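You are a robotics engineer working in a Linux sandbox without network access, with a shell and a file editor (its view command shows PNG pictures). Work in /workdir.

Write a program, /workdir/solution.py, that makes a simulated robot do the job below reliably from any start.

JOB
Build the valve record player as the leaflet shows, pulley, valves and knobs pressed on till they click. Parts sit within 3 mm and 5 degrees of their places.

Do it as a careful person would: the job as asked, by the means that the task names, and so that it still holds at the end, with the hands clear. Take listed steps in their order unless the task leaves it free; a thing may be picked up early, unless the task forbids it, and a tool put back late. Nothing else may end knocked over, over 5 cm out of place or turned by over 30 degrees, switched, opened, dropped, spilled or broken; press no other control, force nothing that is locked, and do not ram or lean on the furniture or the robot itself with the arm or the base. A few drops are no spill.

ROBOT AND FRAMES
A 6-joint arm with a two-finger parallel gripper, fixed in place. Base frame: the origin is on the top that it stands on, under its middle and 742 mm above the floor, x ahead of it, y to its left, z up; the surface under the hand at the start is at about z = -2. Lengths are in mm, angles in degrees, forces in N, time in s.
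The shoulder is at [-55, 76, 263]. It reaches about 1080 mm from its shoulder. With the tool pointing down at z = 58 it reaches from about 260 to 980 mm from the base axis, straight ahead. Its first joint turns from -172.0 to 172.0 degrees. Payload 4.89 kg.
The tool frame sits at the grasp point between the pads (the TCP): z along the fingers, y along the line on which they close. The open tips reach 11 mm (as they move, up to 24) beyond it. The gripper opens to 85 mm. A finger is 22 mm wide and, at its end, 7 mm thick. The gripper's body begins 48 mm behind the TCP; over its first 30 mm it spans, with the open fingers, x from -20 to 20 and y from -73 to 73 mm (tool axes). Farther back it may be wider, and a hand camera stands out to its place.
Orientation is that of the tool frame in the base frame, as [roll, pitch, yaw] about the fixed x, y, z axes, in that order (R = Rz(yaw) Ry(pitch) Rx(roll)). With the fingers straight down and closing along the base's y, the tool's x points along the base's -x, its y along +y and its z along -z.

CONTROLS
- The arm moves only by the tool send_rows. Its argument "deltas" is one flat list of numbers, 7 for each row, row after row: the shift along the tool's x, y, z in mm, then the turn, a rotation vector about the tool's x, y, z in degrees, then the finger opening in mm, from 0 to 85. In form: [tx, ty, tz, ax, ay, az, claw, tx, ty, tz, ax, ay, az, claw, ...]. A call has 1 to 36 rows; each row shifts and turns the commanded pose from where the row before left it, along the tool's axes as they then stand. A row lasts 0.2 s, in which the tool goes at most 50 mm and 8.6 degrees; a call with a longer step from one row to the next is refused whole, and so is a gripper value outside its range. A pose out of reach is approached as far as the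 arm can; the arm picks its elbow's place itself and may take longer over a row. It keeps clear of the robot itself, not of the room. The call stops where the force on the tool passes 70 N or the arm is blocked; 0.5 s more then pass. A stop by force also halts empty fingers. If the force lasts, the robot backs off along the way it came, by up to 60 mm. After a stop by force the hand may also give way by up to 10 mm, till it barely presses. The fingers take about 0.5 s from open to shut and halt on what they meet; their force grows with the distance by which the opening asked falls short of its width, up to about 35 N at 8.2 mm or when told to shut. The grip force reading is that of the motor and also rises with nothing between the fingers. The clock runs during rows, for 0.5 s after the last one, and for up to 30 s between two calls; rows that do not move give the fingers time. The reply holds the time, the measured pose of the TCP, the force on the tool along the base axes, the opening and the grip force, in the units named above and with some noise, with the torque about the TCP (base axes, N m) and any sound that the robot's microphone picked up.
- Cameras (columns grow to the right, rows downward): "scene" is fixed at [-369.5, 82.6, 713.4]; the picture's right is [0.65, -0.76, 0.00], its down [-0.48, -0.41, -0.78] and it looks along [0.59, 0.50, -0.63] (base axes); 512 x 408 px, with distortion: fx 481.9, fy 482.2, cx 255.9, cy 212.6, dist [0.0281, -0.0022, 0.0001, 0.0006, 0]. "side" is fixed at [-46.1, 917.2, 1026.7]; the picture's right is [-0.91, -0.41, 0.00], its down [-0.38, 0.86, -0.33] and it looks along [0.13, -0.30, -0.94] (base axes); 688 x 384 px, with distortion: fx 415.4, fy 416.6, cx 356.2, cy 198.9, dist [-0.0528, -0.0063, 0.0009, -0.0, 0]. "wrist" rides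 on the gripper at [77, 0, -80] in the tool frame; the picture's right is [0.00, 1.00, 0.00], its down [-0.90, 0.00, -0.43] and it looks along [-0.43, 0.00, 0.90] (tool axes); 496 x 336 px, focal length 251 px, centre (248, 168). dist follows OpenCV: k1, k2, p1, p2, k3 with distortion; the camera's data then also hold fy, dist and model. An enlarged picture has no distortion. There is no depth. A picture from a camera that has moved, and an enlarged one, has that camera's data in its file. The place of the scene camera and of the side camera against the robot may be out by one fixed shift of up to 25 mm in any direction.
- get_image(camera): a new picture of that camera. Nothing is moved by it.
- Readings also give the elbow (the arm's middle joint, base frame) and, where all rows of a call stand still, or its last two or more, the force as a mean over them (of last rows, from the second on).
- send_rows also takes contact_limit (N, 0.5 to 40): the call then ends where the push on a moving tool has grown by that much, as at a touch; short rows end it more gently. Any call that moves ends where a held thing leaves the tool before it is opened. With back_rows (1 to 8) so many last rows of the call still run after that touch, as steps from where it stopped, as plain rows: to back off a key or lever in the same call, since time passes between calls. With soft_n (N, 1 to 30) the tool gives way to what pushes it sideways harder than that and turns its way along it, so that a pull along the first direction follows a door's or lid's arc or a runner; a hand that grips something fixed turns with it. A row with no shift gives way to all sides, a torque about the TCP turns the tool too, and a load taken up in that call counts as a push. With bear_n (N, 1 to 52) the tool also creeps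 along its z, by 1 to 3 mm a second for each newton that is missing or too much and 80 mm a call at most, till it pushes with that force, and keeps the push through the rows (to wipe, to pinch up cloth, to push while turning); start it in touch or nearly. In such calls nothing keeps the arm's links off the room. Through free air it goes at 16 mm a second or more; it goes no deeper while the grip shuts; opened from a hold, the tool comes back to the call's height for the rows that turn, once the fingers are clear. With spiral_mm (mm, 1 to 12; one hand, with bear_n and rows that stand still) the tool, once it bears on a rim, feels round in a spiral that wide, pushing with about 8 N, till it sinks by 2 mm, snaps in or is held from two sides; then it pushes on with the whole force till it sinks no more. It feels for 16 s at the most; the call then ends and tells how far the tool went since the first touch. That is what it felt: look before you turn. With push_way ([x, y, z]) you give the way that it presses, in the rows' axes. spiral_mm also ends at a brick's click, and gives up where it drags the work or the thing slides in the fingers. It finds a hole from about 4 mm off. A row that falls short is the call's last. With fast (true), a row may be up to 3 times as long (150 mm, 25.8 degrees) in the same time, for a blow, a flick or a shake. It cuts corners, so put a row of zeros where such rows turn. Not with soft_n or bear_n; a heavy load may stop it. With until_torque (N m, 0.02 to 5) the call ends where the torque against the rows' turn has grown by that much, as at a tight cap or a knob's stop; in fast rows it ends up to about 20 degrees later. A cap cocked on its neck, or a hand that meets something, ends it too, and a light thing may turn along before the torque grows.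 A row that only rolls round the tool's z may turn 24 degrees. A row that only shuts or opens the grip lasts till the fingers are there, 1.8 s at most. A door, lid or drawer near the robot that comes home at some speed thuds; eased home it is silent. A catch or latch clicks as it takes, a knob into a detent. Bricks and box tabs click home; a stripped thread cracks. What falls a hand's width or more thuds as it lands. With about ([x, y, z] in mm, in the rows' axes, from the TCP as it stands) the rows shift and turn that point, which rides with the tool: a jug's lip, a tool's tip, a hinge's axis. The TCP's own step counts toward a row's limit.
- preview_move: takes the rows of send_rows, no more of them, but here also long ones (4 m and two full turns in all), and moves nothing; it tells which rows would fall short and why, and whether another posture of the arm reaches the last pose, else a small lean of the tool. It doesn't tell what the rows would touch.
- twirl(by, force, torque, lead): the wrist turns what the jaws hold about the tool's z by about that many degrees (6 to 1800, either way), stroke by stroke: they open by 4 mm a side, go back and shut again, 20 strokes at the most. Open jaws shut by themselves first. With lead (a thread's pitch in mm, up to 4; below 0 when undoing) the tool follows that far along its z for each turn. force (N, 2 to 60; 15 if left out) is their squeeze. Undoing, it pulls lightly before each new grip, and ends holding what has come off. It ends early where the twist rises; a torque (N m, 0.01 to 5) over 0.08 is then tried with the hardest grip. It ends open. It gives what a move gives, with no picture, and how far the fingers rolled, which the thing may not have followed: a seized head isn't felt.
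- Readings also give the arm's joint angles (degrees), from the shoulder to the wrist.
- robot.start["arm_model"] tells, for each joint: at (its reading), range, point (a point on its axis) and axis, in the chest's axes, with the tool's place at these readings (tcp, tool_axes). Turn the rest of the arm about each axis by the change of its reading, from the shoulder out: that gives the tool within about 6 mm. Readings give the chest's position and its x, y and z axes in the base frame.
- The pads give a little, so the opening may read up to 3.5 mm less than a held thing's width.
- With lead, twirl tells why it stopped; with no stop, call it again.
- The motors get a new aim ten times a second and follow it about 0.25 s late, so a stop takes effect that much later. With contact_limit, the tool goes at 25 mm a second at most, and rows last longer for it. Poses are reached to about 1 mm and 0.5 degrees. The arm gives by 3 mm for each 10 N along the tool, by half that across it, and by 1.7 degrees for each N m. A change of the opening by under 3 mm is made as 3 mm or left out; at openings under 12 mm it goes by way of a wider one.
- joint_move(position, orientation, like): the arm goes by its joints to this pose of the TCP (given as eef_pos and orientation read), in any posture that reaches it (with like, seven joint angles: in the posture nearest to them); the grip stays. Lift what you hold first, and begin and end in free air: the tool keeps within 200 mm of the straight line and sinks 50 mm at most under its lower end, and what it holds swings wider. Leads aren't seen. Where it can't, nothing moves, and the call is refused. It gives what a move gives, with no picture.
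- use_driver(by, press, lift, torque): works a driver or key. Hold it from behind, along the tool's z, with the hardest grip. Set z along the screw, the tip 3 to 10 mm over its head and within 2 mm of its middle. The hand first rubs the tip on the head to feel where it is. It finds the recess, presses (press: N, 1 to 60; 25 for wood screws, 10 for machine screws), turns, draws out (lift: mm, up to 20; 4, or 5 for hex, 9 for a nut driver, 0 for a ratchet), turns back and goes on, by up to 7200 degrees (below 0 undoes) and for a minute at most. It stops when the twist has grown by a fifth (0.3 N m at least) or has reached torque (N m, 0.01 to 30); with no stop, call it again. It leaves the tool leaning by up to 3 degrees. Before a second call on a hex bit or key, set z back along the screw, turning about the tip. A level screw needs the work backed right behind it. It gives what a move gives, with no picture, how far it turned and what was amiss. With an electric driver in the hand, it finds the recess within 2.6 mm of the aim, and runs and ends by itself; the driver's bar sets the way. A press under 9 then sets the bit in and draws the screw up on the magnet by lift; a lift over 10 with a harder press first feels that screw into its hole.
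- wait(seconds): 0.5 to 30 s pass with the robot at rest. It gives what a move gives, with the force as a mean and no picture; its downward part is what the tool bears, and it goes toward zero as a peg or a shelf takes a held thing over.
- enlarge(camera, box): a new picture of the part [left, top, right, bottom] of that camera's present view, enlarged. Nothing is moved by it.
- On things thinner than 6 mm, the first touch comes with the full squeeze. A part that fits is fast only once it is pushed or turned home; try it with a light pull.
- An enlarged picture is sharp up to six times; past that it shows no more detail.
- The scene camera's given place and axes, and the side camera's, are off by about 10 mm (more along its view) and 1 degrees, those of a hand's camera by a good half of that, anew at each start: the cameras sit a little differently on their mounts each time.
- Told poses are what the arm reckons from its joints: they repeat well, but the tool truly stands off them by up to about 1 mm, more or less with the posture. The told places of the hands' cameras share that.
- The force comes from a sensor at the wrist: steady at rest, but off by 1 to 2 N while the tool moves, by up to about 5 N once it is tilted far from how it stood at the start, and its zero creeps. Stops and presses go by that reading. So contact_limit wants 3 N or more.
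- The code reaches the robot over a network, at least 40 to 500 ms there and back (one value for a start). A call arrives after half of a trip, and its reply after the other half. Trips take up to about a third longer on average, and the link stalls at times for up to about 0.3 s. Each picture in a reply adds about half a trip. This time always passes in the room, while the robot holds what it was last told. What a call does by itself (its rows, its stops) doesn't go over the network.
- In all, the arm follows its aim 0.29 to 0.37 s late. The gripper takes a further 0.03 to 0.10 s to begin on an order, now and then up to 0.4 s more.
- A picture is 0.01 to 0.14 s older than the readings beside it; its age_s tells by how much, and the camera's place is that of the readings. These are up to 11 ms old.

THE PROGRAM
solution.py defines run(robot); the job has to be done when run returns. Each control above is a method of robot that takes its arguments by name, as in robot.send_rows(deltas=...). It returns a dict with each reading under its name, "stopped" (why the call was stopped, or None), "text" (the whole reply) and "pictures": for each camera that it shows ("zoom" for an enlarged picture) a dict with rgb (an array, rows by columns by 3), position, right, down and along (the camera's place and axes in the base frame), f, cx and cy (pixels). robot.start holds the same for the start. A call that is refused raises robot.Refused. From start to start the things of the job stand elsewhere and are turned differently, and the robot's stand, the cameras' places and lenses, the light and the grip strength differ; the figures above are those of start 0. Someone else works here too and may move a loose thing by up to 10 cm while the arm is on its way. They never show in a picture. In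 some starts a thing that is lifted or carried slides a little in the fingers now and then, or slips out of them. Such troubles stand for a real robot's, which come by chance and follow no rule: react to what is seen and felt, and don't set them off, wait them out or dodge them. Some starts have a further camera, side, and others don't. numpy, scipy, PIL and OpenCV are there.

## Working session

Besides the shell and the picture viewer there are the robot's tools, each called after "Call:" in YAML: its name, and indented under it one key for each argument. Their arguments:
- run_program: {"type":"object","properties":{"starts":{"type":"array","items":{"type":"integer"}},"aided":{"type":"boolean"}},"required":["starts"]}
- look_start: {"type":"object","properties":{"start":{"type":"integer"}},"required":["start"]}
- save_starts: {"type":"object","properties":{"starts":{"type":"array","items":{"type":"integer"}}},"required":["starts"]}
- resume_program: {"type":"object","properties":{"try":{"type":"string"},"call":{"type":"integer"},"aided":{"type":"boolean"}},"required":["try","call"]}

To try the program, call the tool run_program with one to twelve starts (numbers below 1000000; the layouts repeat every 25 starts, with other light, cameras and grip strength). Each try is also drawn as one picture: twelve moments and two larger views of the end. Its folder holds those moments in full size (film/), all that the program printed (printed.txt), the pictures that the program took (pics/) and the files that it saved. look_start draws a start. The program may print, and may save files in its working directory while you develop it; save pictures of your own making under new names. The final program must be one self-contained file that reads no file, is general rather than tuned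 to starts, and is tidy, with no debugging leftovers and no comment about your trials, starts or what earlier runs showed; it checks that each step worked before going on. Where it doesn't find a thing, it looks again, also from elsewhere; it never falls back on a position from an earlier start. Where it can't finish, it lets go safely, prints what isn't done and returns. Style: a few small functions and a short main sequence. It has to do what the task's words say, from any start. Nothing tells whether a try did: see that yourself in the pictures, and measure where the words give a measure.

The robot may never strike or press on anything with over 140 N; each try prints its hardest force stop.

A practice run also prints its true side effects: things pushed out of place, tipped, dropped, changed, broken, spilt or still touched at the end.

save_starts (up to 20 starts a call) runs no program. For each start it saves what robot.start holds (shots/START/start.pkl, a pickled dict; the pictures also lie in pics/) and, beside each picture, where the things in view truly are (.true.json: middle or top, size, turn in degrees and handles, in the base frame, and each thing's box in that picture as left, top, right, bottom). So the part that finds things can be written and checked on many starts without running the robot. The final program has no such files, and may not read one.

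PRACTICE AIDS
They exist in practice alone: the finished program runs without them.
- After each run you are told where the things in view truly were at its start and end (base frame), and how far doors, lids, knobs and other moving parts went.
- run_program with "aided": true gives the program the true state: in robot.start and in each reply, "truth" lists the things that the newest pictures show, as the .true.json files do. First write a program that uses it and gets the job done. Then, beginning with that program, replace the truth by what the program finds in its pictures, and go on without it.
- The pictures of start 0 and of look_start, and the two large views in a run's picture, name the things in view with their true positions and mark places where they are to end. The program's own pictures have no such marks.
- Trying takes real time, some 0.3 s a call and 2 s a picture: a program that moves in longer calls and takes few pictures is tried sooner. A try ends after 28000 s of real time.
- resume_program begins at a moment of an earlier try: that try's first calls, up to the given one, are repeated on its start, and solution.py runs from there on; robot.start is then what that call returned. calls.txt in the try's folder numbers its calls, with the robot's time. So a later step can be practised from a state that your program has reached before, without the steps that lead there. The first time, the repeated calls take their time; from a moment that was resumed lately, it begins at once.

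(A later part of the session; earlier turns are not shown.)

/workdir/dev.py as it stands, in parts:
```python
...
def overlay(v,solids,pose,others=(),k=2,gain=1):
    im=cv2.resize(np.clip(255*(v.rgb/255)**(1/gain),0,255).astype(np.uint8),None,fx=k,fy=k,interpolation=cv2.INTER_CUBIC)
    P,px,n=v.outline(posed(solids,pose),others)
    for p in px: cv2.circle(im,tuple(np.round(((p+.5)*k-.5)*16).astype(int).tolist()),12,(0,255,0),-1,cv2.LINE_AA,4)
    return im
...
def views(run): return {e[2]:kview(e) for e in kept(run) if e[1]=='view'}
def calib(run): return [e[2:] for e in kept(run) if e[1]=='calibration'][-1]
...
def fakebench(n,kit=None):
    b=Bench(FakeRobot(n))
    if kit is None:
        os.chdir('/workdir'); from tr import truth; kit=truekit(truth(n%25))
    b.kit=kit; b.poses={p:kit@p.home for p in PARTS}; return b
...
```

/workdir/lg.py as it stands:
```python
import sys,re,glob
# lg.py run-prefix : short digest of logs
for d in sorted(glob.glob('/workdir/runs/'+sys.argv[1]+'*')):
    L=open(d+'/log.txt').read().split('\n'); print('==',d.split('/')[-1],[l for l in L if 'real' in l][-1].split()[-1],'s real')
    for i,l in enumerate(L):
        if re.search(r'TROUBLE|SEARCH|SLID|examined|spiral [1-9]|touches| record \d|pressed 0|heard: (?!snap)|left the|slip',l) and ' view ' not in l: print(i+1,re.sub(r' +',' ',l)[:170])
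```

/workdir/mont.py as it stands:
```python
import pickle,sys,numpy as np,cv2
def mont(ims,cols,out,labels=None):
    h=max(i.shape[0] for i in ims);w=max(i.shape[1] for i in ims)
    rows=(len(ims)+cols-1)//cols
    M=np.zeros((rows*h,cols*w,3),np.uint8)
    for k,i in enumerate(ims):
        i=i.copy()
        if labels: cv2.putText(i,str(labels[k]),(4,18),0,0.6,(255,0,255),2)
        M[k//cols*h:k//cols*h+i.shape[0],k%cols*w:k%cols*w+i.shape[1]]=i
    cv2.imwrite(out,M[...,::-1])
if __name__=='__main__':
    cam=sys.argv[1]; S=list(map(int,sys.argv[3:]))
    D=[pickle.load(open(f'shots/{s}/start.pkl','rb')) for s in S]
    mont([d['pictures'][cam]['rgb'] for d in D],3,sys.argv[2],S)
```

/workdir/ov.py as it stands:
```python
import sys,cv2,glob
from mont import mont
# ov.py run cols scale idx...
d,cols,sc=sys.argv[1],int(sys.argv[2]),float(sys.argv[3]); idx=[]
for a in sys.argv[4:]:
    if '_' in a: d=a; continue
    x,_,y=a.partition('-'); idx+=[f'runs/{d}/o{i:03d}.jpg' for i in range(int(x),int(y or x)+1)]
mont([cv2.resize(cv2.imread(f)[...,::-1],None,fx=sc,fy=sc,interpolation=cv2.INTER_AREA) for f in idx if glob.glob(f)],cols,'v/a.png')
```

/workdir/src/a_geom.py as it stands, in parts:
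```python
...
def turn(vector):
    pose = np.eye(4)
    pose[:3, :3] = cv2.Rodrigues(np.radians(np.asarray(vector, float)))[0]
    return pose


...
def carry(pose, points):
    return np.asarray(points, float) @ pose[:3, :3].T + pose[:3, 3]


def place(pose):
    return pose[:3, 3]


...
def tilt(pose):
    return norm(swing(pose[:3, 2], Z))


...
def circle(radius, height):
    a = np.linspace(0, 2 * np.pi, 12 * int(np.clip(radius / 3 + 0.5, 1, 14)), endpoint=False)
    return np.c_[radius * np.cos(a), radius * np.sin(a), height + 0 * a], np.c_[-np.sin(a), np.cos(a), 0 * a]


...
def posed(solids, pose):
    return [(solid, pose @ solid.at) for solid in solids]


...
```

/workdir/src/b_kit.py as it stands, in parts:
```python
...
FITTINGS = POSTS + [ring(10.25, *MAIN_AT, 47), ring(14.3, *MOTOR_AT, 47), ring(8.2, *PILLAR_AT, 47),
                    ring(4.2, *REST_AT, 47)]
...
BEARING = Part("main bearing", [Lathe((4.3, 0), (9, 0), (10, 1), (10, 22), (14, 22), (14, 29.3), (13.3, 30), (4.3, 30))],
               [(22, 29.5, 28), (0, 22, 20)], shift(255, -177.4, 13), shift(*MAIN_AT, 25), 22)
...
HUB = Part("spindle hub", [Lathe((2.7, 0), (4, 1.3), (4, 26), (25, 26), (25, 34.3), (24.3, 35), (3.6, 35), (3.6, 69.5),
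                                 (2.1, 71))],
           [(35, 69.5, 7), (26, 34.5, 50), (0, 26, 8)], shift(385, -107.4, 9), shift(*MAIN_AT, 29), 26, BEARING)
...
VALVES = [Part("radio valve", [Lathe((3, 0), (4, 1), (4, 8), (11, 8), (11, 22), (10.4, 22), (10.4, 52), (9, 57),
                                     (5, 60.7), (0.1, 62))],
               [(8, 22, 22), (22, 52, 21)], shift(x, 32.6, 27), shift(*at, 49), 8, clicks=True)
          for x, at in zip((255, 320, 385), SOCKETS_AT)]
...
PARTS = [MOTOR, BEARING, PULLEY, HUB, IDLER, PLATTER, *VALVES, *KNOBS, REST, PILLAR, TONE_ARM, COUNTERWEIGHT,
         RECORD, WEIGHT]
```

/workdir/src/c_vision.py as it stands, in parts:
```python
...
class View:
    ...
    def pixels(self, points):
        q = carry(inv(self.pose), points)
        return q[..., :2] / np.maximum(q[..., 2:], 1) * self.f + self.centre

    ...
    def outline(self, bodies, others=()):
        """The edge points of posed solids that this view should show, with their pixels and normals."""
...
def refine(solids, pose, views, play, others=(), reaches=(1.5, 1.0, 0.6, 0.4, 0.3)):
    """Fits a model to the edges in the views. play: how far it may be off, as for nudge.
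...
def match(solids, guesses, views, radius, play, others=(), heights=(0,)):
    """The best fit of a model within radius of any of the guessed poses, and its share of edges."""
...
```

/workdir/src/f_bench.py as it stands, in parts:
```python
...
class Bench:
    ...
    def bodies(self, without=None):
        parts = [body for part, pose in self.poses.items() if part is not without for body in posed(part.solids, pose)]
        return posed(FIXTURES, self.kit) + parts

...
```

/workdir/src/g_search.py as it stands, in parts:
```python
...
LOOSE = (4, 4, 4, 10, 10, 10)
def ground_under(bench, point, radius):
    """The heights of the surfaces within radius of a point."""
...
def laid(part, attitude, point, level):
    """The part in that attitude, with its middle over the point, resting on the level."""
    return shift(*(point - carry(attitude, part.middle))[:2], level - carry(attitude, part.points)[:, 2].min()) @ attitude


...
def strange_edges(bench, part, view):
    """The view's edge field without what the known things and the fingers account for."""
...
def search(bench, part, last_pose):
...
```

Call:
run_program:
  starts: [9,16,10,20]
  aided: true

```text
start 9: the program ran to its end; ended at 1511 s after 961 calls; force stops 0; side effects: none; picture: runs/020_start9/film.png
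truly, at the start (base frame, mm): main bearing middle [-15.0, 407.0, 10.0], turned 101.0 degrees; spindle hub middle [132.0, 310.0, 45.0], turned -83.0 degrees; drive motor middle [54.0, 367.0, 60.0], turned -83.0 degrees; vinyl single middle [219.0, 956.0, 48.0], turned -83.0 degrees; idler wheel middle [116.0, 439.0, 41.0], turned -83.0 degrees; arm pillar middle [378.0, 531.0, 11.0], turned 11.0 degrees; platter middle [32.0, 933.0, 34.0], turned -83.0 degrees; record weight middle [201.0, 319.0, 45.0], turned -83.0 degrees; tone arm middle [31.0, 646.0, 29.0], turned 7.0 degrees; arm rest middle [332.0, 400.0, 50.0], turned -83.0 degrees; counterweight middle [340.0, 336.0, 42.0], turned -83.0 degrees; motor pulley middle [62.0, 302.0, 41.0], turned -83.0 degrees; radio valve middle [255.0, 456.0, 58.0], turned -83.0 degrees; radio valve middle [263.0, 392.0, 58.0], turned -83.0 degrees; radio valve middle [271.0, 327.0, 58.0], turned -83.0 degrees; control knob middle [186.0, 448.0, 43.0], turned -83.0 degrees
truly, at the end (base frame, mm): main bearing middle [192.0, 705.0, 40.0], turned 112.0 degrees; spindle hub middle [192.0, 705.0, 65.0], turned -84.0 degrees; drive motor middle [268.0, 803.0, 48.0], turned -49.0 degrees; vinyl single middle [192.0, 705.0, 77.0], turned -76.0 degrees; idler wheel middle [262.0, 780.0, 67.0], turned -38.0 degrees; arm pillar middle [274.0, 593.0, 61.0], turned -102.0 degrees; platter middle [192.0, 705.0, 74.0], turned -143.0 degrees; record weight middle [192.0, 705.0, 88.0], turned -83.0 degrees; tone arm middle [215.0, 585.0, 87.0], turned -83.0 degrees; arm rest middle [179.0, 581.0, 61.0], turned -83.0 degrees; counterweight middle [306.0, 597.0, 90.0], turned -83.0 degrees; motor pulley middle [268.0, 803.0, 67.0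], turned -53.0 degrees; radio valve middle [311.0, 544.0, 80.0], turned -82.0 degrees; radio valve middle [269.0, 540.0, 81.0], turned -83.0 degrees; radio valve middle [228.0, 535.0, 80.0], turned -27.0 degrees; control knob middle [184.0, 529.0, 58.0], turned -82.0 degrees
Setback with the radio valve: the radio valve has been moved.
Setback with the radio valve: the radio valve has been moved.
Setback with the radio valve: the radio valve has slipped.
The record player is built.

start 16: the program ran to its end; ended at 86 s after 100 calls; force stops 0; side effects: none; picture: runs/020_start16/film.png
truly, at the start (base frame, mm): main bearing middle [49.0, 512.0, 13.0], turned 27.0 degrees; spindle hub middle [20.0, 443.0, 23.0], turned 32.0 degrees; drive motor middle [87.0, 360.0, 60.0], turned -97.0 degrees; vinyl single middle [386.0, 893.0, 48.0], turned -97.0 degrees; idler wheel middle [164.0, 416.0, 41.0], turned -97.0 degrees; arm pillar middle [373.0, 391.0, 49.0], turned -97.0 degrees; platter middle [199.0, 916.0, 34.0], turned -97.0 degrees; record weight middle [219.0, 279.0, 45.0], turned -97.0 degrees; tone arm middle [130.0, 637.0, 29.0], turned -7.0 degrees; arm rest middle [365.0, 327.0, 50.0], turned -97.0 degrees; counterweight middle [358.0, 262.0, 42.0], turned -97.0 degrees; motor pulley middle [80.0, 295.0, 41.0], turned -97.0 degrees; radio valve middle [303.0, 400.0, 58.0], turned -97.0 degrees; radio valve middle [296.0, 335.0, 58.0], turned -97.0 degrees; radio valve middle [288.0, 271.0, 58.0], turned -97.0 degrees; control knob middle [234.0, 408.0, 43.0], turned -97.0 degrees
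truly, at the end (base frame, mm): main bearing middle [49.0, 512.0, 13.0], turned 27.0 degrees; spindle hub middle [20.0, 443.0, 23.0], turned 32.0 degrees; drive motor middle [87.0, 360.0, 60.0], turned -97.0 degrees; vinyl single middle [386.0, 893.0, 48.0], turned -97.0 degrees; idler wheel middle [164.0, 416.0, 41.0], turned -97.0 degrees; arm pillar middle [373.0, 391.0, 49.0], turned -97.0 degrees; platter middle [199.0, 916.0, 34.0], turned -97.0 degrees; record weight middle [219.0, 279.0, 45.0], turned -97.0 degrees; tone arm middle [130.0, 637.0, 29.0], turned -7.0 degrees; arm rest middle [365.0, 327.0, 50.0], turned -97.0 degrees; counterweight middle [358.0, 262.0, 42.0], turned -97.0 degrees; motor pulley middle [80.0, 295.0, 41.0], turned -97.0 degrees; radio valve middle [303.0, 400.0, 58.0], turned -97.0 degrees; radio valve middle [296.0, 335.0, 58.0], turned -97.0 degrees; radio valve middle [288.0, 271.0, 58.0], turned -97.0 degrees; control knob middle [234.0, 408.0, 43.0], turned -97.0 degrees
Stopped: there is no place to look from. Not done: drive motor, main bearing, motor pulley, spindle hub, idler wheel, platter, radio valve, radio valve, radio valve, control knob, control knob, arm rest, arm pillar, tone arm, counterweight, record, record weight.

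start 10: the program ran to its end; ended at 267 s after 132 calls; force stops 0; side effects: none; picture: runs/020_start10/film.png
truly, at the start (base frame, mm): main bearing middle [55.0, 526.0, 10.0], turned 56.0 degrees; spindle hub middle [190.0, 339.0, 45.0], turned -91.0 degrees; drive motor middle [120.0, 405.0, 60.0], turned -91.0 degrees; vinyl single middle [361.0, 967.0, 48.0], turned -91.0 degrees; idler wheel middle [191.0, 469.0, 41.0], turned -91.0 degrees; arm pillar middle [401.0, 467.0, 49.0], turned -91.0 degrees; platter middle [173.0, 969.0, 34.0], turned -91.0 degrees; record weight middle [260.0, 338.0, 45.0], turned -91.0 degrees; tone arm middle [134.0, 685.0, 29.0], turned -1.0 degrees; arm rest middle [400.0, 402.0, 50.0], turned -91.0 degrees; counterweight middle [400.0, 337.0, 42.0], turned -91.0 degrees; motor pulley middle [120.0, 340.0, 41.0], turned -91.0 degrees; radio valve middle [331.0, 467.0, 58.0], turned -91.0 degrees; radio valve middle [330.0, 402.0, 58.0], turned -91.0 degrees; radio valve middle [330.0, 337.0, 58.0], turned -91.0 degrees; control knob middle [261.0, 468.0, 43.0], turned -91.0 degrees
truly, at the end (base frame, mm): main bearing middle [55.0, 526.0, 10.0], turned 56.0 degrees; spindle hub middle [190.0, 339.0, 45.0], turned -91.0 degrees; drive motor middle [120.0, 405.0, 60.0], turned -91.0 degrees; vinyl single middle [361.0, 967.0, 48.0], turned -91.0 degrees; idler wheel middle [191.0, 469.0, 41.0], turned -91.0 degrees; arm pillar middle [401.0, 467.0, 49.0], turned -91.0 degrees; platter middle [173.0, 969.0, 34.0], turned -91.0 degrees; record weight middle [260.0, 338.0, 45.0], turned -91.0 degrees; tone arm middle [134.0, 685.0, 29.0], turned -1.0 degrees; arm rest middle [400.0, 402.0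, 50.0], turned -91.0 degrees; counterweight middle [400.0, 337.0, 42.0], turned -91.0 degrees; motor pulley middle [120.0, 340.0, 41.0], turned -91.0 degrees; radio valve middle [331.0, 467.0, 58.0], turned -91.0 degrees; radio valve middle [330.0, 402.0, 58.0], turned -91.0 degrees; radio valve middle [330.0, 337.0, 58.0], turned -91.0 degrees; control knob middle [261.0, 468.0, 43.0], turned -91.0 degrees
Stopped: there is no place to look from. Not done: drive motor, main bearing, motor pulley, spindle hub, idler wheel, platter, radio valve, radio valve, radio valve, control knob, control knob, arm rest, arm pillar, tone arm, counterweight, record, record weight.

start 20: the program ran to its end; ended at 1042 s after 1006 calls; force stops 0; side effects: none; picture: runs/020_start20/film.png
truly, at the start (base frame, mm): main bearing middle [326.0, 431.0, 13.0], turned 115.0 degrees; spindle hub middle [232.0, 311.0, 34.0], turned 26.0 degrees; drive motor middle [280.0, 253.0, 60.0], turned -133.0 degrees; vinyl single middle [837.0, 505.0, 48.0], turned -133.0 degrees; idler wheel middle [375.0, 253.0, 41.0], turned -133.0 degrees; arm pillar middle [583.0, 110.0, 41.0], turned -137.0 degrees; platter middle [700.0, 634.0, 34.0], turned -133.0 degrees; record weight middle [338.0, 110.0, 45.0], turned -133.0 degrees; tone arm middle [479.0, 451.0, 29.0], turned -43.0 degrees; arm rest middle [484.0, 62.0, 50.0], turned -133.0 degrees; counterweight middle [440.0, 14.0, 42.0], turned -133.0 degrees; motor pulley middle [235.0, 206.0, 41.0], turned -133.0 degrees; radio valve middle [478.0, 157.0, 58.0], turned -133.0 degrees; radio valve middle [433.0, 109.0, 58.0], turned -133.0 degrees; radio valve middle [389.0, 62.0, 58.0], turned -133.0 degrees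; control knob middle [426.0, 205.0, 43.0], turned -133.0 degrees
truly, at the end (base frame, mm): main bearing middle [628.0, 365.0, 40.0], turned 117.0 degrees; spindle hub middle [628.0, 365.0, 65.0], turned 28.0 degrees; drive motor middle [752.0, 370.0, 48.0], turned -99.0 degrees; vinyl single middle [628.0, 364.0, 77.0], turned -130.0 degrees; idler wheel middle [730.0, 359.0, 67.0], turned -88.0 degrees; arm pillar middle [594.0, 230.0, 61.0], turned 180.0 degrees; platter middle [628.0, 365.0, 74.0], turned -132.0 degrees; record weight middle [627.0, 365.0, 88.0], turned -133.0 degrees; tone arm middle [549.0, 271.0, 87.0], turned -132.0 degrees; arm rest middle [524.0, 295.0, 61.0], turned -133.0 degrees; counterweight middle [617.0, 209.0, 90.0], turned -133.0 degrees; motor pulley middle [752.0, 370.0, 67.0], turned -118.0 degrees; radio valve middle [581.0, 171.0, 80.0], turned -133.0 degrees; radio valve middle [551.0, 199.0, 80.0], turned -133.0 degrees; radio valve middle [520.0, 228.0, 80.0], turned -133.0 degrees; control knob middle [488.0, 258.0, 58.0], turned -133.0 degrees
The record player is built.
```

```bash
cd /workdir; python3 lg.py 020; tail -8 runs/020_start16/log.txt | cut -c1-200;  tail -4 runs/020_start10/log.txt | cut -c1-200; tail -3 runs/020_start16/calls.txt
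```

```text
== 020_start10 236 s real
66  80.5 examined [ 258.56 -179.75 52.36] 23.87 0.56 0.16
74  100.5 examined [465.87 7.24 16.24] 69.68 4.0 0.12
79  113.6 examined [ 197.22 -243.94 16.35] 86.94 4.75 0.3
87  132.5 examined [ 197.68 -243.72 15.97] 87.17 4.33 0.29
95  157.8 examined [ 470.53 -394.96 14.59] 50.81 -0.67 0.22
103  181.4 examined [458.46 7.98 16.42] 68.44 3.98 0.18
111  200.6 examined [ 192.74 -243.31 11.35] 85.1 1.84 0.31
119  219.4 examined [ 163.89 -208.96 12.85] 93.53 1.64 0.19
124  233.4 examined [ 205.05 -256.12 17.15] 51.82 2.63 0.16
135  259.2 examined [ -49.31 -109.96 25.42] 69.76 4.2 0.2
== 020_start16 85 s real
66  66.6 examined [387.25 -92.96 68.52] 24.02 0.14 0.17
== 020_start20 1453 s real
66  70.2 examined [ 399.47 -111.03 68.64] 23.46 0.17 0.14
74  93.6 examined [629.58 35.29 23. ] 89.99 -1.21 0.25
80  115.5 examined [571.08 -32.55 20.4 ] 124.88 0.22 0.22
85  134.5 examined [549. -20.07 23.51] 86.67 0.54 0.23
93  156.4 examined [ 310.22 -251.71 33.5 ] 0.0 -0.47 0.7
98  171.9 examined [246.01 106.96 55.48] 123.83 1.12 0.16
106  191.6 examined [216.39 141.73 40.5 ] 0.0 0.01 0.84
111  207.4 examined [ 255.36 -201.79 48.53] 86.37 1.03 0.36
119  226.9 examined [465.16 6.48 14.89] 92.27 2.34 0.16
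124  239.6 examined [ 158.24 -265.1 13. ] 0.0 -0.18 0.66
411  706.4 entered 3.8 [0.06 0.17 7.73] spiral 3
496  790.9 entered 12.11 [-0.16 -0.1 6.27] spiral 3
618  928.5 record 14 32
638  962.1 touches [np.float64(14.64390845901391), np.float64(-23.469361276206495)]
659  987.4 SEARCH record
662  995.5 examined [ 2.42 -2.69 84.38] 4.64 -0.45 0.84
== 020_start9 2210 s real
66  76.6 examined [246.63 106.53 55.75] 124.47 0.16 0.18
74  96.8 examined [194.7 163.25 11.01] 89.95 -0.23 0.89
79  110.6 examined [ 271.49 -194.79 49.03] 90.11 -0.9 0.18
87  129.8 examined [464.07 8.36 12.53] 92.17 -1.59 0.19
92  142.7 examined [ 271.21 -241.61 10.54] 79.86 -1.11 0.7
120  205.2 SEARCH arm pillar
123  213.6 examined [ 60.68 -304.2 11.03] 89.85 -0.4 0.73
164  331.9 SLID [-0.94 0.01 1.3 ] [ 0. -1.42 0.11] 0.92
204  386.2 entered 9.19 [-0.78 0.28 6.57] spiral 3
279  489.6 entered 11.82 [-1. -2.08 6.61] spiral 3
337  591.6 entered 4.1 [-0.6 1.15 7.55] spiral 3
344  597.1 SEARCH radio valve
347  605.7 examined [175.84 99.74 87. ] 0.0 -1.05 0.66
356  618.2 TROUBLE the radio valve has been moved
359  622.1 SEARCH radio valve
362  629.8 examined [175.43 99.9 83.95] 0.0 -3.05 0.59
370  648.8 examined [174.98 99.39 82.93] 0.0 2.93 0.62
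378  670.3 examined [450.64 28.69 27.43] 24.61 0.53 0.18
383  685.4 examined [175.5 99.8 87. ] 0.0 -0.83 0.55
392  699.4 TROUBLE the radio valve has been moved
395  703.3 SEARCH radio valve
398  710.9 examined [175.5 99.88 84.94] 3.3 -2.13 0.71
438  766.6 entered 4.0 [-0.69 0.58 7.29] spiral 3
445  772.2 SEARCH radio valve
448  780.8 examined [171. 56.24 80. ] 0.0 1.29 0.64
463  800.5 SEARCH radio valve
466  809.1 examined [170.95 56.83 78. ] 0.0 -0.32 0.58
474  829.7 examined [172.15 56.79 78. ] 0.0 0.51 0.57
479  844.9 examined [172.64 56.12 80. ] 0.0 1.16 0.53
509  892.1 entered 3.9 [-0.62 1.22 7.31] spiral 3
533  920.9 pressed 0 [-2.6 -3.4 59.8] [3.15 3.66 1.75]
538  924.3 SEARCH radio valve
541  932.8 examined [172.52 19.2 80. ] 0.0 1.93 0.46
558  957.9 pressed 0 [-2.6 -3. 57.3] [3.45 3.36 1.65]
563  961.2 SEARCH radio valve
566  969.6 examined [172.72 18.34 83.4 ] 0.0 3.4 0.46
574  989.3 examined [173.49 17.78 87. ] 0.0 -0.31 0.48
590 1013.0 SLID [ 2.46 0.33 10.61] [-0. 8.43 0.01] 0.41
592 1013.0 TROUBLE the radio valve has slipped
597 1026.6 SEARCH radio valve
600 1035.0 examined [ -25.22 -290.51 27.58] 23.79 -0.21 0.26
608 1055.6 examined [ -37.31 -269.87 9.12] 89.71 -0.79 0.64
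675 1141.1 SEARCH control knob
678 1149.8 examined [174.06 -29.49 58. ] 0.0 1.77 0.58
724 1206.9 entered 10.81 [-1.43 0.9 4.97] spiral 3
859 1382.4 record 12 29
882 1422.7 touches [np.float64(14.72765250960374), np.float64(-23.63291617493586)]
901 1447.4 SEARCH record
904 1456.5 examined [ 2.16 -2.96 84.87] 4.97 -1.03 0.9
  66.6     . [157.3 284.2 196.1] [-0.24 -0.26 -1.07] 85.2 0.1 
  66.6 examined [387.25 -92.96  68.52] 24.02 0.14 0.17
  66.6   view 24 examine spindle hub 0.17 real 72
  66.6   view 25 examine spindle hub 0.17 real 72
  76.5     . [221.1 194.  276.6] [-1.55 -0.6  -0.95] 85.2 0.1 
  76.5   view 26 overview spindle hub 0 real 85
  76.5 leads [(0.67, array([ 418., -499.,   18.])), (0.43, array([ 231., -290.,   18.])), (0.27, array([ 172., -228.,   27.])), (0.26, array([ 484., -353.,   18.]))]
  86.0     . [221.3 193.7 375.7] [-1.3 -0.7 -1.8] 85.2 0.0 
 259.2 examined [ -49.31 -109.96   25.42] 69.76 4.2 0.2
 259.2   view 50 examine main bearing 0.2 real 236
 259.2   view 51 examine main bearing 0.2 real 236
 267.0     . [189.  785.3 296.8] [ 0.1 -0.2 -1.1] 85.1 0.1 
98 83.7 s preview_move
99 83.8 s preview_move
100 86.0 s send_rows
```

```bash
cd /workdir && sed -n '316,356p' runs/020_start9/log.txt | cut -c1-150; grep adjust runs/020_start9/log.txt | tail -1
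```

```text
 560.3     . [254.6 455.2 136.2] [-0.4  1.   0.3] 36.0 0.0 
 560.3   view 62 radio valve 0.59 real 728
 560.3    off [254.61  32.04  27.  ] [-0.54 -0.19  0.  ]
 562.1     . [253.9 455.8 120.8] [-0.4  1.  -0.2] 36.0 0.0 
 565.8     . [254.3 456.1  59.4] [-0.5  0.7  0.3] 36.0 0.1 
 567.0     . [254.2 456.1  60.5] [-0.2  1.2  0. ] 36.0 0.2 
 567.0       aim [ 0.03 -0.08 -0.15]
 568.6     . [254.2 456.1  60.5] [-0.37  1.22 -0.1 ] 22.3 30.0 
 572.5     . [310.4 544.2 108.5] [-0.2  1.4 -0.6] 22.3 29.4 
 572.5    in hand [0.29 0.12 0.  ] [ 0.01 -0.03 -0.  ] 0.58 free [ 0.17  0.11 -0.05] [ 0.01 -0.34 -0.  ] 0.58
 572.5   view 63 held radio valve 0.58 real 745
 574.3     . [310.6 544.4  93. ] [-0.5  1.2  0.3] 22.3 30.1 
 574.3       aim [ 0.14 -0.04 -0.5 ]
 576.7     . [310.6 544.8  90.4] [-2.8 -2.2 15. ] 22.3 29.9 
 576.7    entered 0.1 [-2.8 -2.2 15. ] spiral 0
 578.2     . [310.5 544.5 108.7] [-0.2  1.2 -0.1] 22.3 29.8 
 578.2    in hand [-0.01  0.02  0.  ] [ 0.   -0.03  0.  ] 0.57 free [ 0.13  0.02 -0.1 ] [ 0.01  0.38 -0.  ] 0.61
 578.2   view 64 held radio valve 0.57 real 768
 580.1     . [310.7 544.7  92.8] [ 0.2  1.1 -0.1] 22.3 29.4 
 580.1       aim [ 0.05 -0.36 -0.3 ]
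 591.6     . [310.7 543.3  86.4] [-0.6   1.15  7.55] 22.3 30.0 stopped in row 8: it sank and bears again, or is held from two sides; the commanded pos
 591.6    entered 4.1 [-0.6   1.15  7.55] spiral 3
 593.2     . [310.7 543.5  86.3] [-3.1 -0.3 12.2] 22.3 29.6 
 593.2    left [-0.05 -0.84  3.8 ] [-3.1 -0.3 12.2]
 595.2     . [310.7 543.5  86.3] [-0.64  1.7   0.32] 28.8 0.1 
 597.1     . [310.5 543.4 153.2] [-0.5  0.9 -0.1] 29.2 0.1 
 597.1   view 65 radio valve 0.42 real 841
 597.1    off [174.68  98.78  52.8 ] [ 1.08  0.38 -0.  ]
 597.1 SEARCH radio valve
 600.5     . [345.1 548.9 226.3] [-0.34  1.22  0.1 ] 29.2 0.1 
 605.7     . [309.4 537.9 230.6] [-0.82  0.97  0.23] 28.8 0.1 
 605.7 examined [175.84  99.74  87.  ] 0.0 -1.05 0.66
 605.7   view 66 examine radio valve 0.66 real 852
 605.7   view 67 examine radio valve 0.66 real 852
 605.7 STEP radio valve
 605.7 plan radio valve cost 4.6 w 22.0 tip [0.  0.  7.5] short 0 (0, 0) (0, 0) depth 8 tilt 0
 613.6     . [309.4 537.9 230.5] [-0.88  0.96  0.34] 36.0 0.0 
 618.2     . [311.4 542.5 164.3] [-0.24  1.08 -0.14] 36.0 0.0 
 618.2   view 68 radio valve 0.4 real 860
 618.2    off [175.51  97.83  56.  ] [-0.33 -1.91 -0.  ]
 618.2 TROUBLE the radio valve has been moved
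  54.1 adjust [-1.26 -3.84  1.23 -0.18 -0.55 -0.16  0.    0.    0.01 -0.  ] 0.3
```

```bash
cd /workdir && cat > t.py <<'E'
from dev import *
V=views('020_start9')
ims=[]
for n in (62,63,65,66,67,68):
    v=V[n]; ims.append(overlay(v,VALVES[0].solids,v.fit,k=1.5)[:,160:590])
mont(ims,3,'v/a.png')
E
python3 t.py
```

```text
(no output)
```

View /workdir/v/a.png

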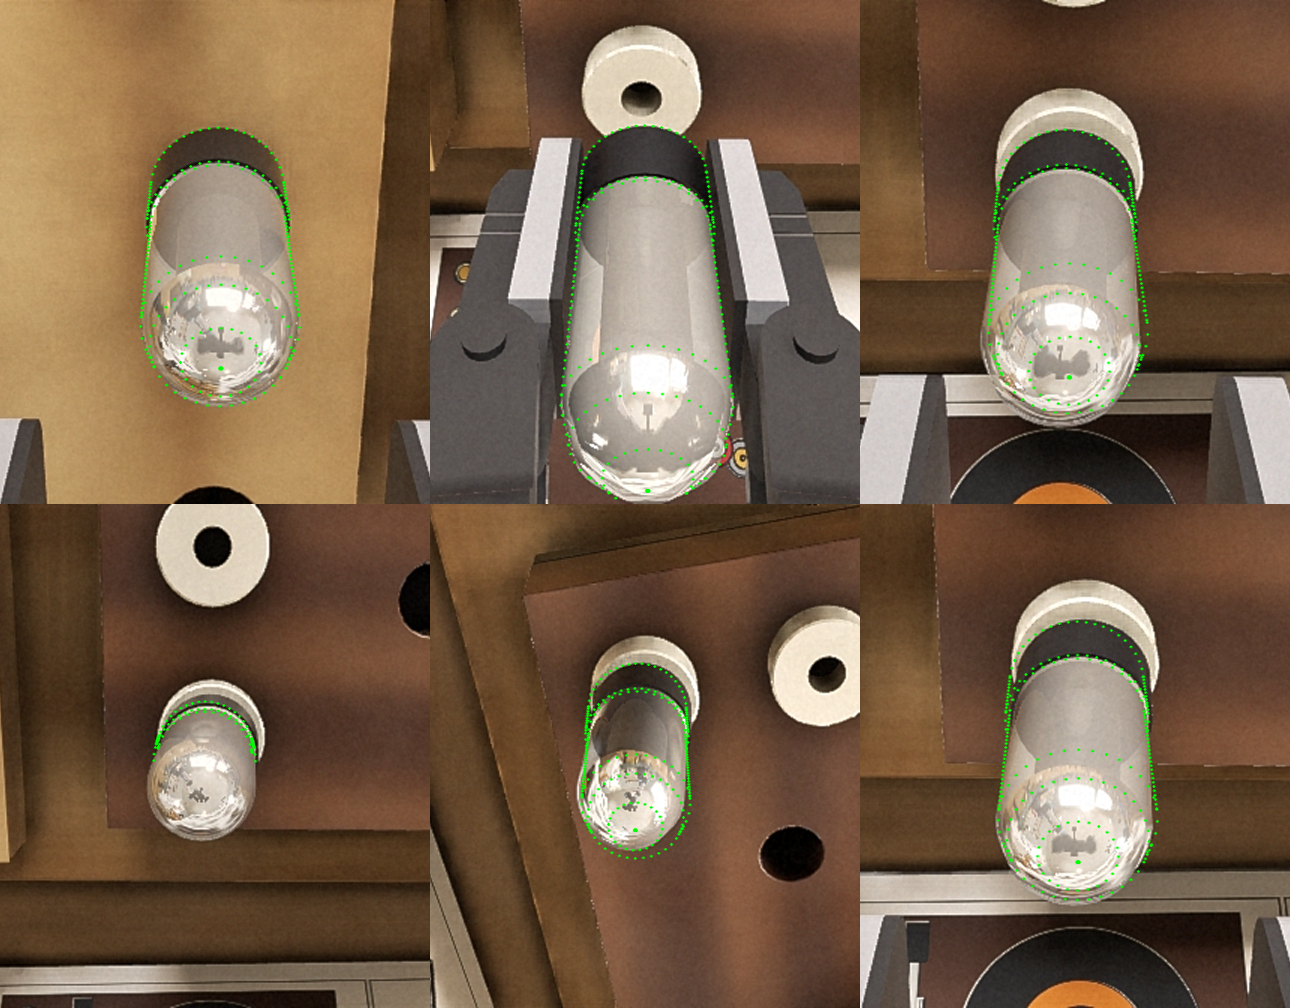

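```bash
cd /workdir && cat > t.py <<'E'
from dev import *
import re
for run in '020_start9','020_start20':
    V=views(run); kit,mount=calib(run); last=None; print(run)
    for l in open(f'runs/{run}/log.txt'):
        m=re.search(r'view (\d+) held (.*?) \d',l)
        if m: last=V[int(m[1])],m[2]
        m=re.search(r'spiral (\d)',l)
        if m: sp=m[1]
        m=re.search(r'left \[(.*?)\]',l)
        if m:
            v,name=last; part=[p for p in PARTS if p.name==name][0]; left=np.array(m[1].split(),float)
            sol,pose=(part.carrier.solids,kit@part.carrier.seat) if part.carrier else (FITTINGS,kit)
            n=len(v.outline(posed(sol,pose),posed(part.solids,v.fit))[0])
            f,sh=refine(sol,pose,[v],(2,2,.01,.001,.001,.001),posed(part.solids,v.fit))
            print('%-14s'%name,sp,(kit[:3,:3].T@left)[:2],(kit[:3,:3].T@(place(f)-place(pose)))[:2],n,round(sh,2))
E
python3 t.py; grep -n "leads" runs/020_start10/log.txt | head -3 | cut -c1-250;  python3 ov.py 020_start10 4 0.65 26 29 30 020_start16 26
```

```text
020_start9
arm pillar     0 [-0.01 -0.09] [0. 0.] 0 0.0
drive motor    0 [-0.17 -0.19] [-0.05 -0.4 ] 124 0.8
main bearing   0 [-0.2  -0.29] [0. 0.] 0 0.0
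motor pulley   3 [1.61 0.8 ] [-0.33 -0.16] 64 0.78
spindle hub    0 [ 0.48 -0.5 ] [ 0.3 -0.2] 96 0.67
idler wheel    3 [ 1.09 -0.68] [ 1.04 -0.04] 65 0.79
platter        0 [0.23 0.11] [0. 0.] 0 0.0
radio valve    3 [ 0.83 -0.15] [ 0.37 -0.27] 87 0.92
radio valve    3 [-0.19 -0.96] [ 0.48 -0.29] 123 0.91
radio valve    3 [-0.43  1.24] [ 0.29 -0.21] 106 0.85
radio valve    0 [-0.22  0.19] [ 0.4  -0.56] 119 0.6
control knob   0 [-0.12  0.03] [ 0.35 -0.2 ] 75 0.7
control knob   3 [ 0.45 -0.87] [ 0.12 -1.08] 45 0.85
arm rest       0 [ 0.4  -0.17] [ 0.2  -0.11] 285 0.43
arm pillar     0 [0.18 0.37] [-0.06  0.4 ] 175 0.58
tone arm       0 [-0.07  0.2 ] [0.03 0.12] 132 0.84
counterweight  0 [-0.2   0.09] [-0.29  0.28] 47 0.82
record weight  0 [-0.47 -0.12] [ 0.54 -0.18] 102 0.76
020_start20
drive motor    0 [-0.24 -0.24] [-0.09 -0.34] 127 0.8
main bearing   0 [ 0.16 -0.15] [-0.26  0.15] 23 0.97
motor pulley   0 [-0.33  0.27] [-0.32  0.09] 80 0.75
spindle hub    0 [-0.07  0.36] [-0.13 -0.08] 103 0.62
idler wheel    0 [ 0.18 -0.23] [ 0.31 -0.32] 64 0.74
platter        0 [-0.03  0.21] [0. 0.] 0 0.0
radio valve    0 [-0.33  0.12] [-0.15 -0.05] 86 0.9
radio valve    0 [-0.64 -0.21] [-0.32 -0.07] 121 0.89
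radio valve    3 [0.19 0.92] [-0.17  0.45] 104 0.86
control knob   0 [-0.25  0.35] [0.03 0.33] 92 0.69
control knob   3 [ 0.14 -0.61] [ 0.07 -0.57] 70 0.72
arm rest       0 [ 0.17 -0.13] [ 0.08 -0.17] 257 0.38
arm pillar     0 [0.11 0.47] [-0.2   0.33] 159 0.69
tone arm       0 [-0.2  -0.09] [-0.16  0.06] 130 0.82
counterweight  0 [ 0.21 -0.42] [ 0.36 -0.4 ] 52 0.63
record weight  0 [ 0.05 -0.3 ] [ 0.41 -0.16] 109 0.68
71:  88.5 leads [(0.68, array([472., -11.,  11.])), (0.27, array([ 191., -242.,   11.])), (0.26, array([ 192., -243.,   11.])), (0.24, array([ 191., -242.,   11.])), (0.17, array([458., -85.,  11.]))]
84: 121.4 leads [(0.29, array([ 191., -242.,   11.])), (0.25, array([ 190., -242.,   11.])), (0.24, array([ 209., -242.,   11.])), (0.24, array([462., -92.,  11.])), (0.24, array([ 205., -249.,   11.]))]
92: 140.2 leads [(0.48, array([ 201., -246.,   11.])), (0.47, array([ 197., -245.,   11.])), (0.44, array([ 463., -403.,   11.])), (0.3, array([ 198., -250.,   11.])), (0.28, array([ 463., -293.,   11.])), (0.21, array([ 155., -442.,   11.])), (0.21,
```

View /workdir/v/a.png

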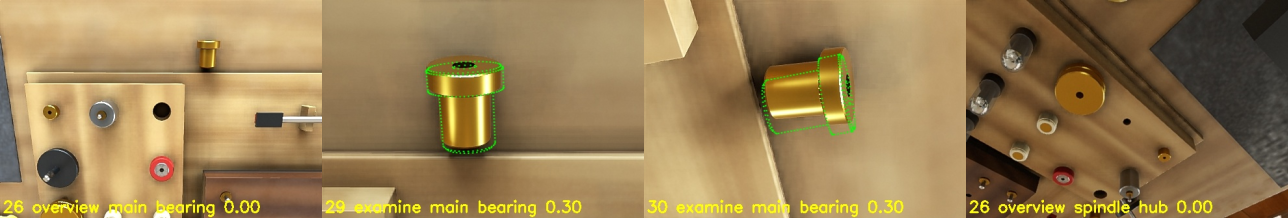

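```bash
cd /workdir && cat > t.py <<'E'
from dev import *
run='020_start10'; V=views(run); kit,mount=calib(run); b=fakebench(10,kit); del b.poses[BEARING]
part=BEARING; vs=[V[29],V[30]]; point=carry(kit,(191,-242,11))
others=b.bodies()
print(ground_under(b,point,15))
res=[]
for yaw in range(0,360,10):
    g=laid(part,turn(yaw*Z)@turn(80*X),point,-2+kit[2,3])
    p,s=match(part.solids,[g],vs,18,LOOSE,others); res.append((s,yaw,tilt(p),*carry(inv(kit)@p,part.middle)))
print(np.array(sorted(res)[::-1][:5]))
ims=[]
for r,n,pts in (('020_start10',26,[(472,-11,11),(458,-85,11)]),('020_start16',26,[(418,-499,18),(231,-290,18),(484,-353,18)])):
    v=views(r)[n]; k=calib(r)[0]; im=v.rgb.astype(np.uint8).copy()
    for p in pts: q=v.pixels(carry(k,p)); print(q); cv2.circle(im,np.int32(q),10,(0,255,0),2)
    bb=fakebench(10,k); del bb.poses[BEARING]
    ims+=[im,np.uint8(np.dstack([norm(strange_edges(bb,HUB,v),axis=2)*255]*3))]
mont(ims,2,'v/a.png')
E
python3 t.py
```

```text
[-1.69]
[[   0.76  270.     79.96  198.41 -244.45    9.35]
 [   0.31  260.     79.89  201.   -244.79   10.89]
 [   0.29   90.     80.59  198.42 -239.76   10.22]
 [   0.25    0.     80.33  188.44 -241.84   10.03]
 [   0.24  280.     81.27  196.43 -244.49    9.73]]
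[ 17.47 347.39]
[ 20.84 272.99]
[489.81 344.13]
[264.08 336.95]
[493.25 260.7 ]
```

View /workdir/v/a.png

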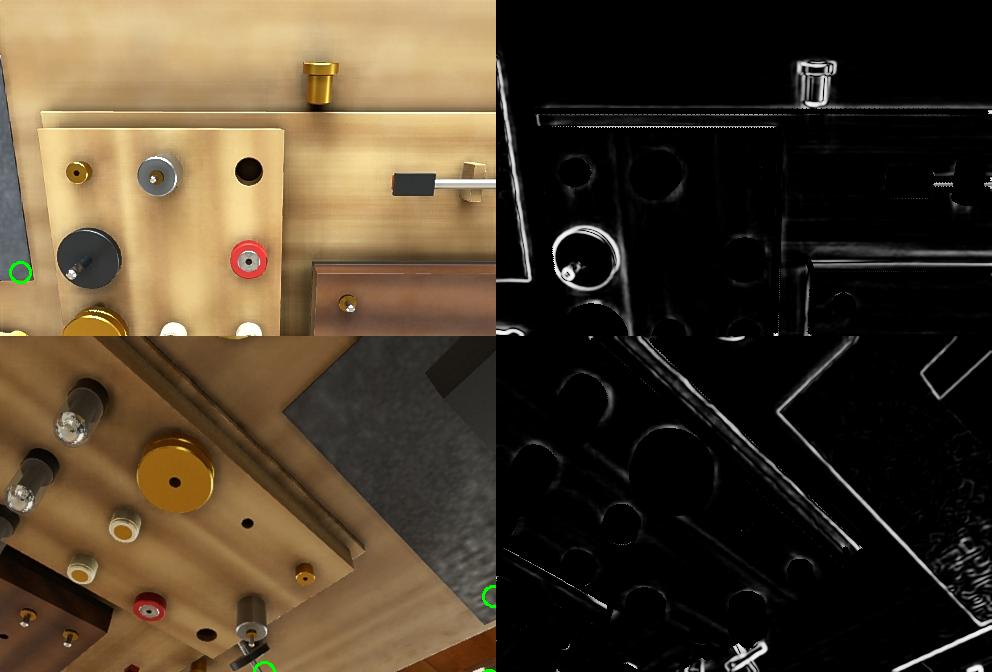

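```bash
cd /workdir && sed -n '864,893p' runs/020_start9/log.txt | grep -v " view " | cut -c1-330
```

```text
1393.1     . [121.5 886.2  67.9] [-1.1 -0.4  2.7] 32.0 0.2 
1394.4     . [122.6 885.6  67.8] [-1.4 -0.5  2.6] 32.0 0.0 
1394.4       aim [-0.72  0.18  0.38]
1396.6     . [140.7 898.7  60.8] [-1.8 -0.3  3.2] 32.0 0.0 
1396.6    TRUE record [219.0, 956.0, 48.0] in hand [ 0.5  16.46 96.47]
1398.8     . [140.2 899.6  61.5] [-1.39 -0.76  4.64] 4.0 32.9 
1398.8    TRUE record [220.0, 957.0, 51.0] in hand [-0.12 17.85 97.23]
1404.4     . [119.2 640.1 125.3] [-1.  -0.2  4. ] 2.2 31.0 
1404.4    TRUE record [193.0, 707.0, 117.0] in hand [ 0.67 -0.63 99.95]
1406.2     . [119.2 640.3 100.4] [-1.5 -0.4  3.3] 2.2 31.3 
1407.6     . [119.3 640.3 100.7] [-1.2 -0.4  3.6] 2.2 30.5 
1407.6       aim [ 0.16 -0.35 -0.21]
1412.2     . [130.5 649.7 100.8] [-2.2 -1.1  3.9] 2.2 30.9 
1420.4     . [104.8 626.1 100.1] [-0.1  0.4  3.5] 2.2 31.5 
1422.7     . [102.2 623.8 100.2] [0.6 0.6 3.7] 2.2 30.7 stopped in row 7: the force on the tool changed by as much as was asked; the commanded pose now lies on the row's line, as far along as the tool got
1422.7 touches [np.float64(14.72765250960374), np.float64(-23.63291617493586)]
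1423.8     . [116.1 637.5  96.4] [-1.8 -0.1  3. ] 2.2 30.4 
1425.2     . [115.9 637.2  96.3] [-1.4 -0.3  3.6] 2.2 31.1 
1425.2       aim [ 0.25 -0.22  0.19]
1427.2     . [116.1 636.7  90.8] [-1.3 -0.9  5.7] 2.2 31.0 
1427.2    TRUE record [190.0, 703.0, 87.0] in hand [ 0.17  3.13 99.31]
1429.0     . [116.1 636.7  90.8] [-1.25 -0.83  4.55] 6.1 0.2 
1432.6     . [ 90.3 613.5  93.1] [-0.4 -0.5  3.9] 6.1 0.0 
1432.6    TRUE record [190.0, 703.0, 85.0] in hand [  0.27   1.27 134.22]
1437.9     . [146.1 689.3 432.2] [-1.94 -0.66  4.02] 6.1 0.2 
```

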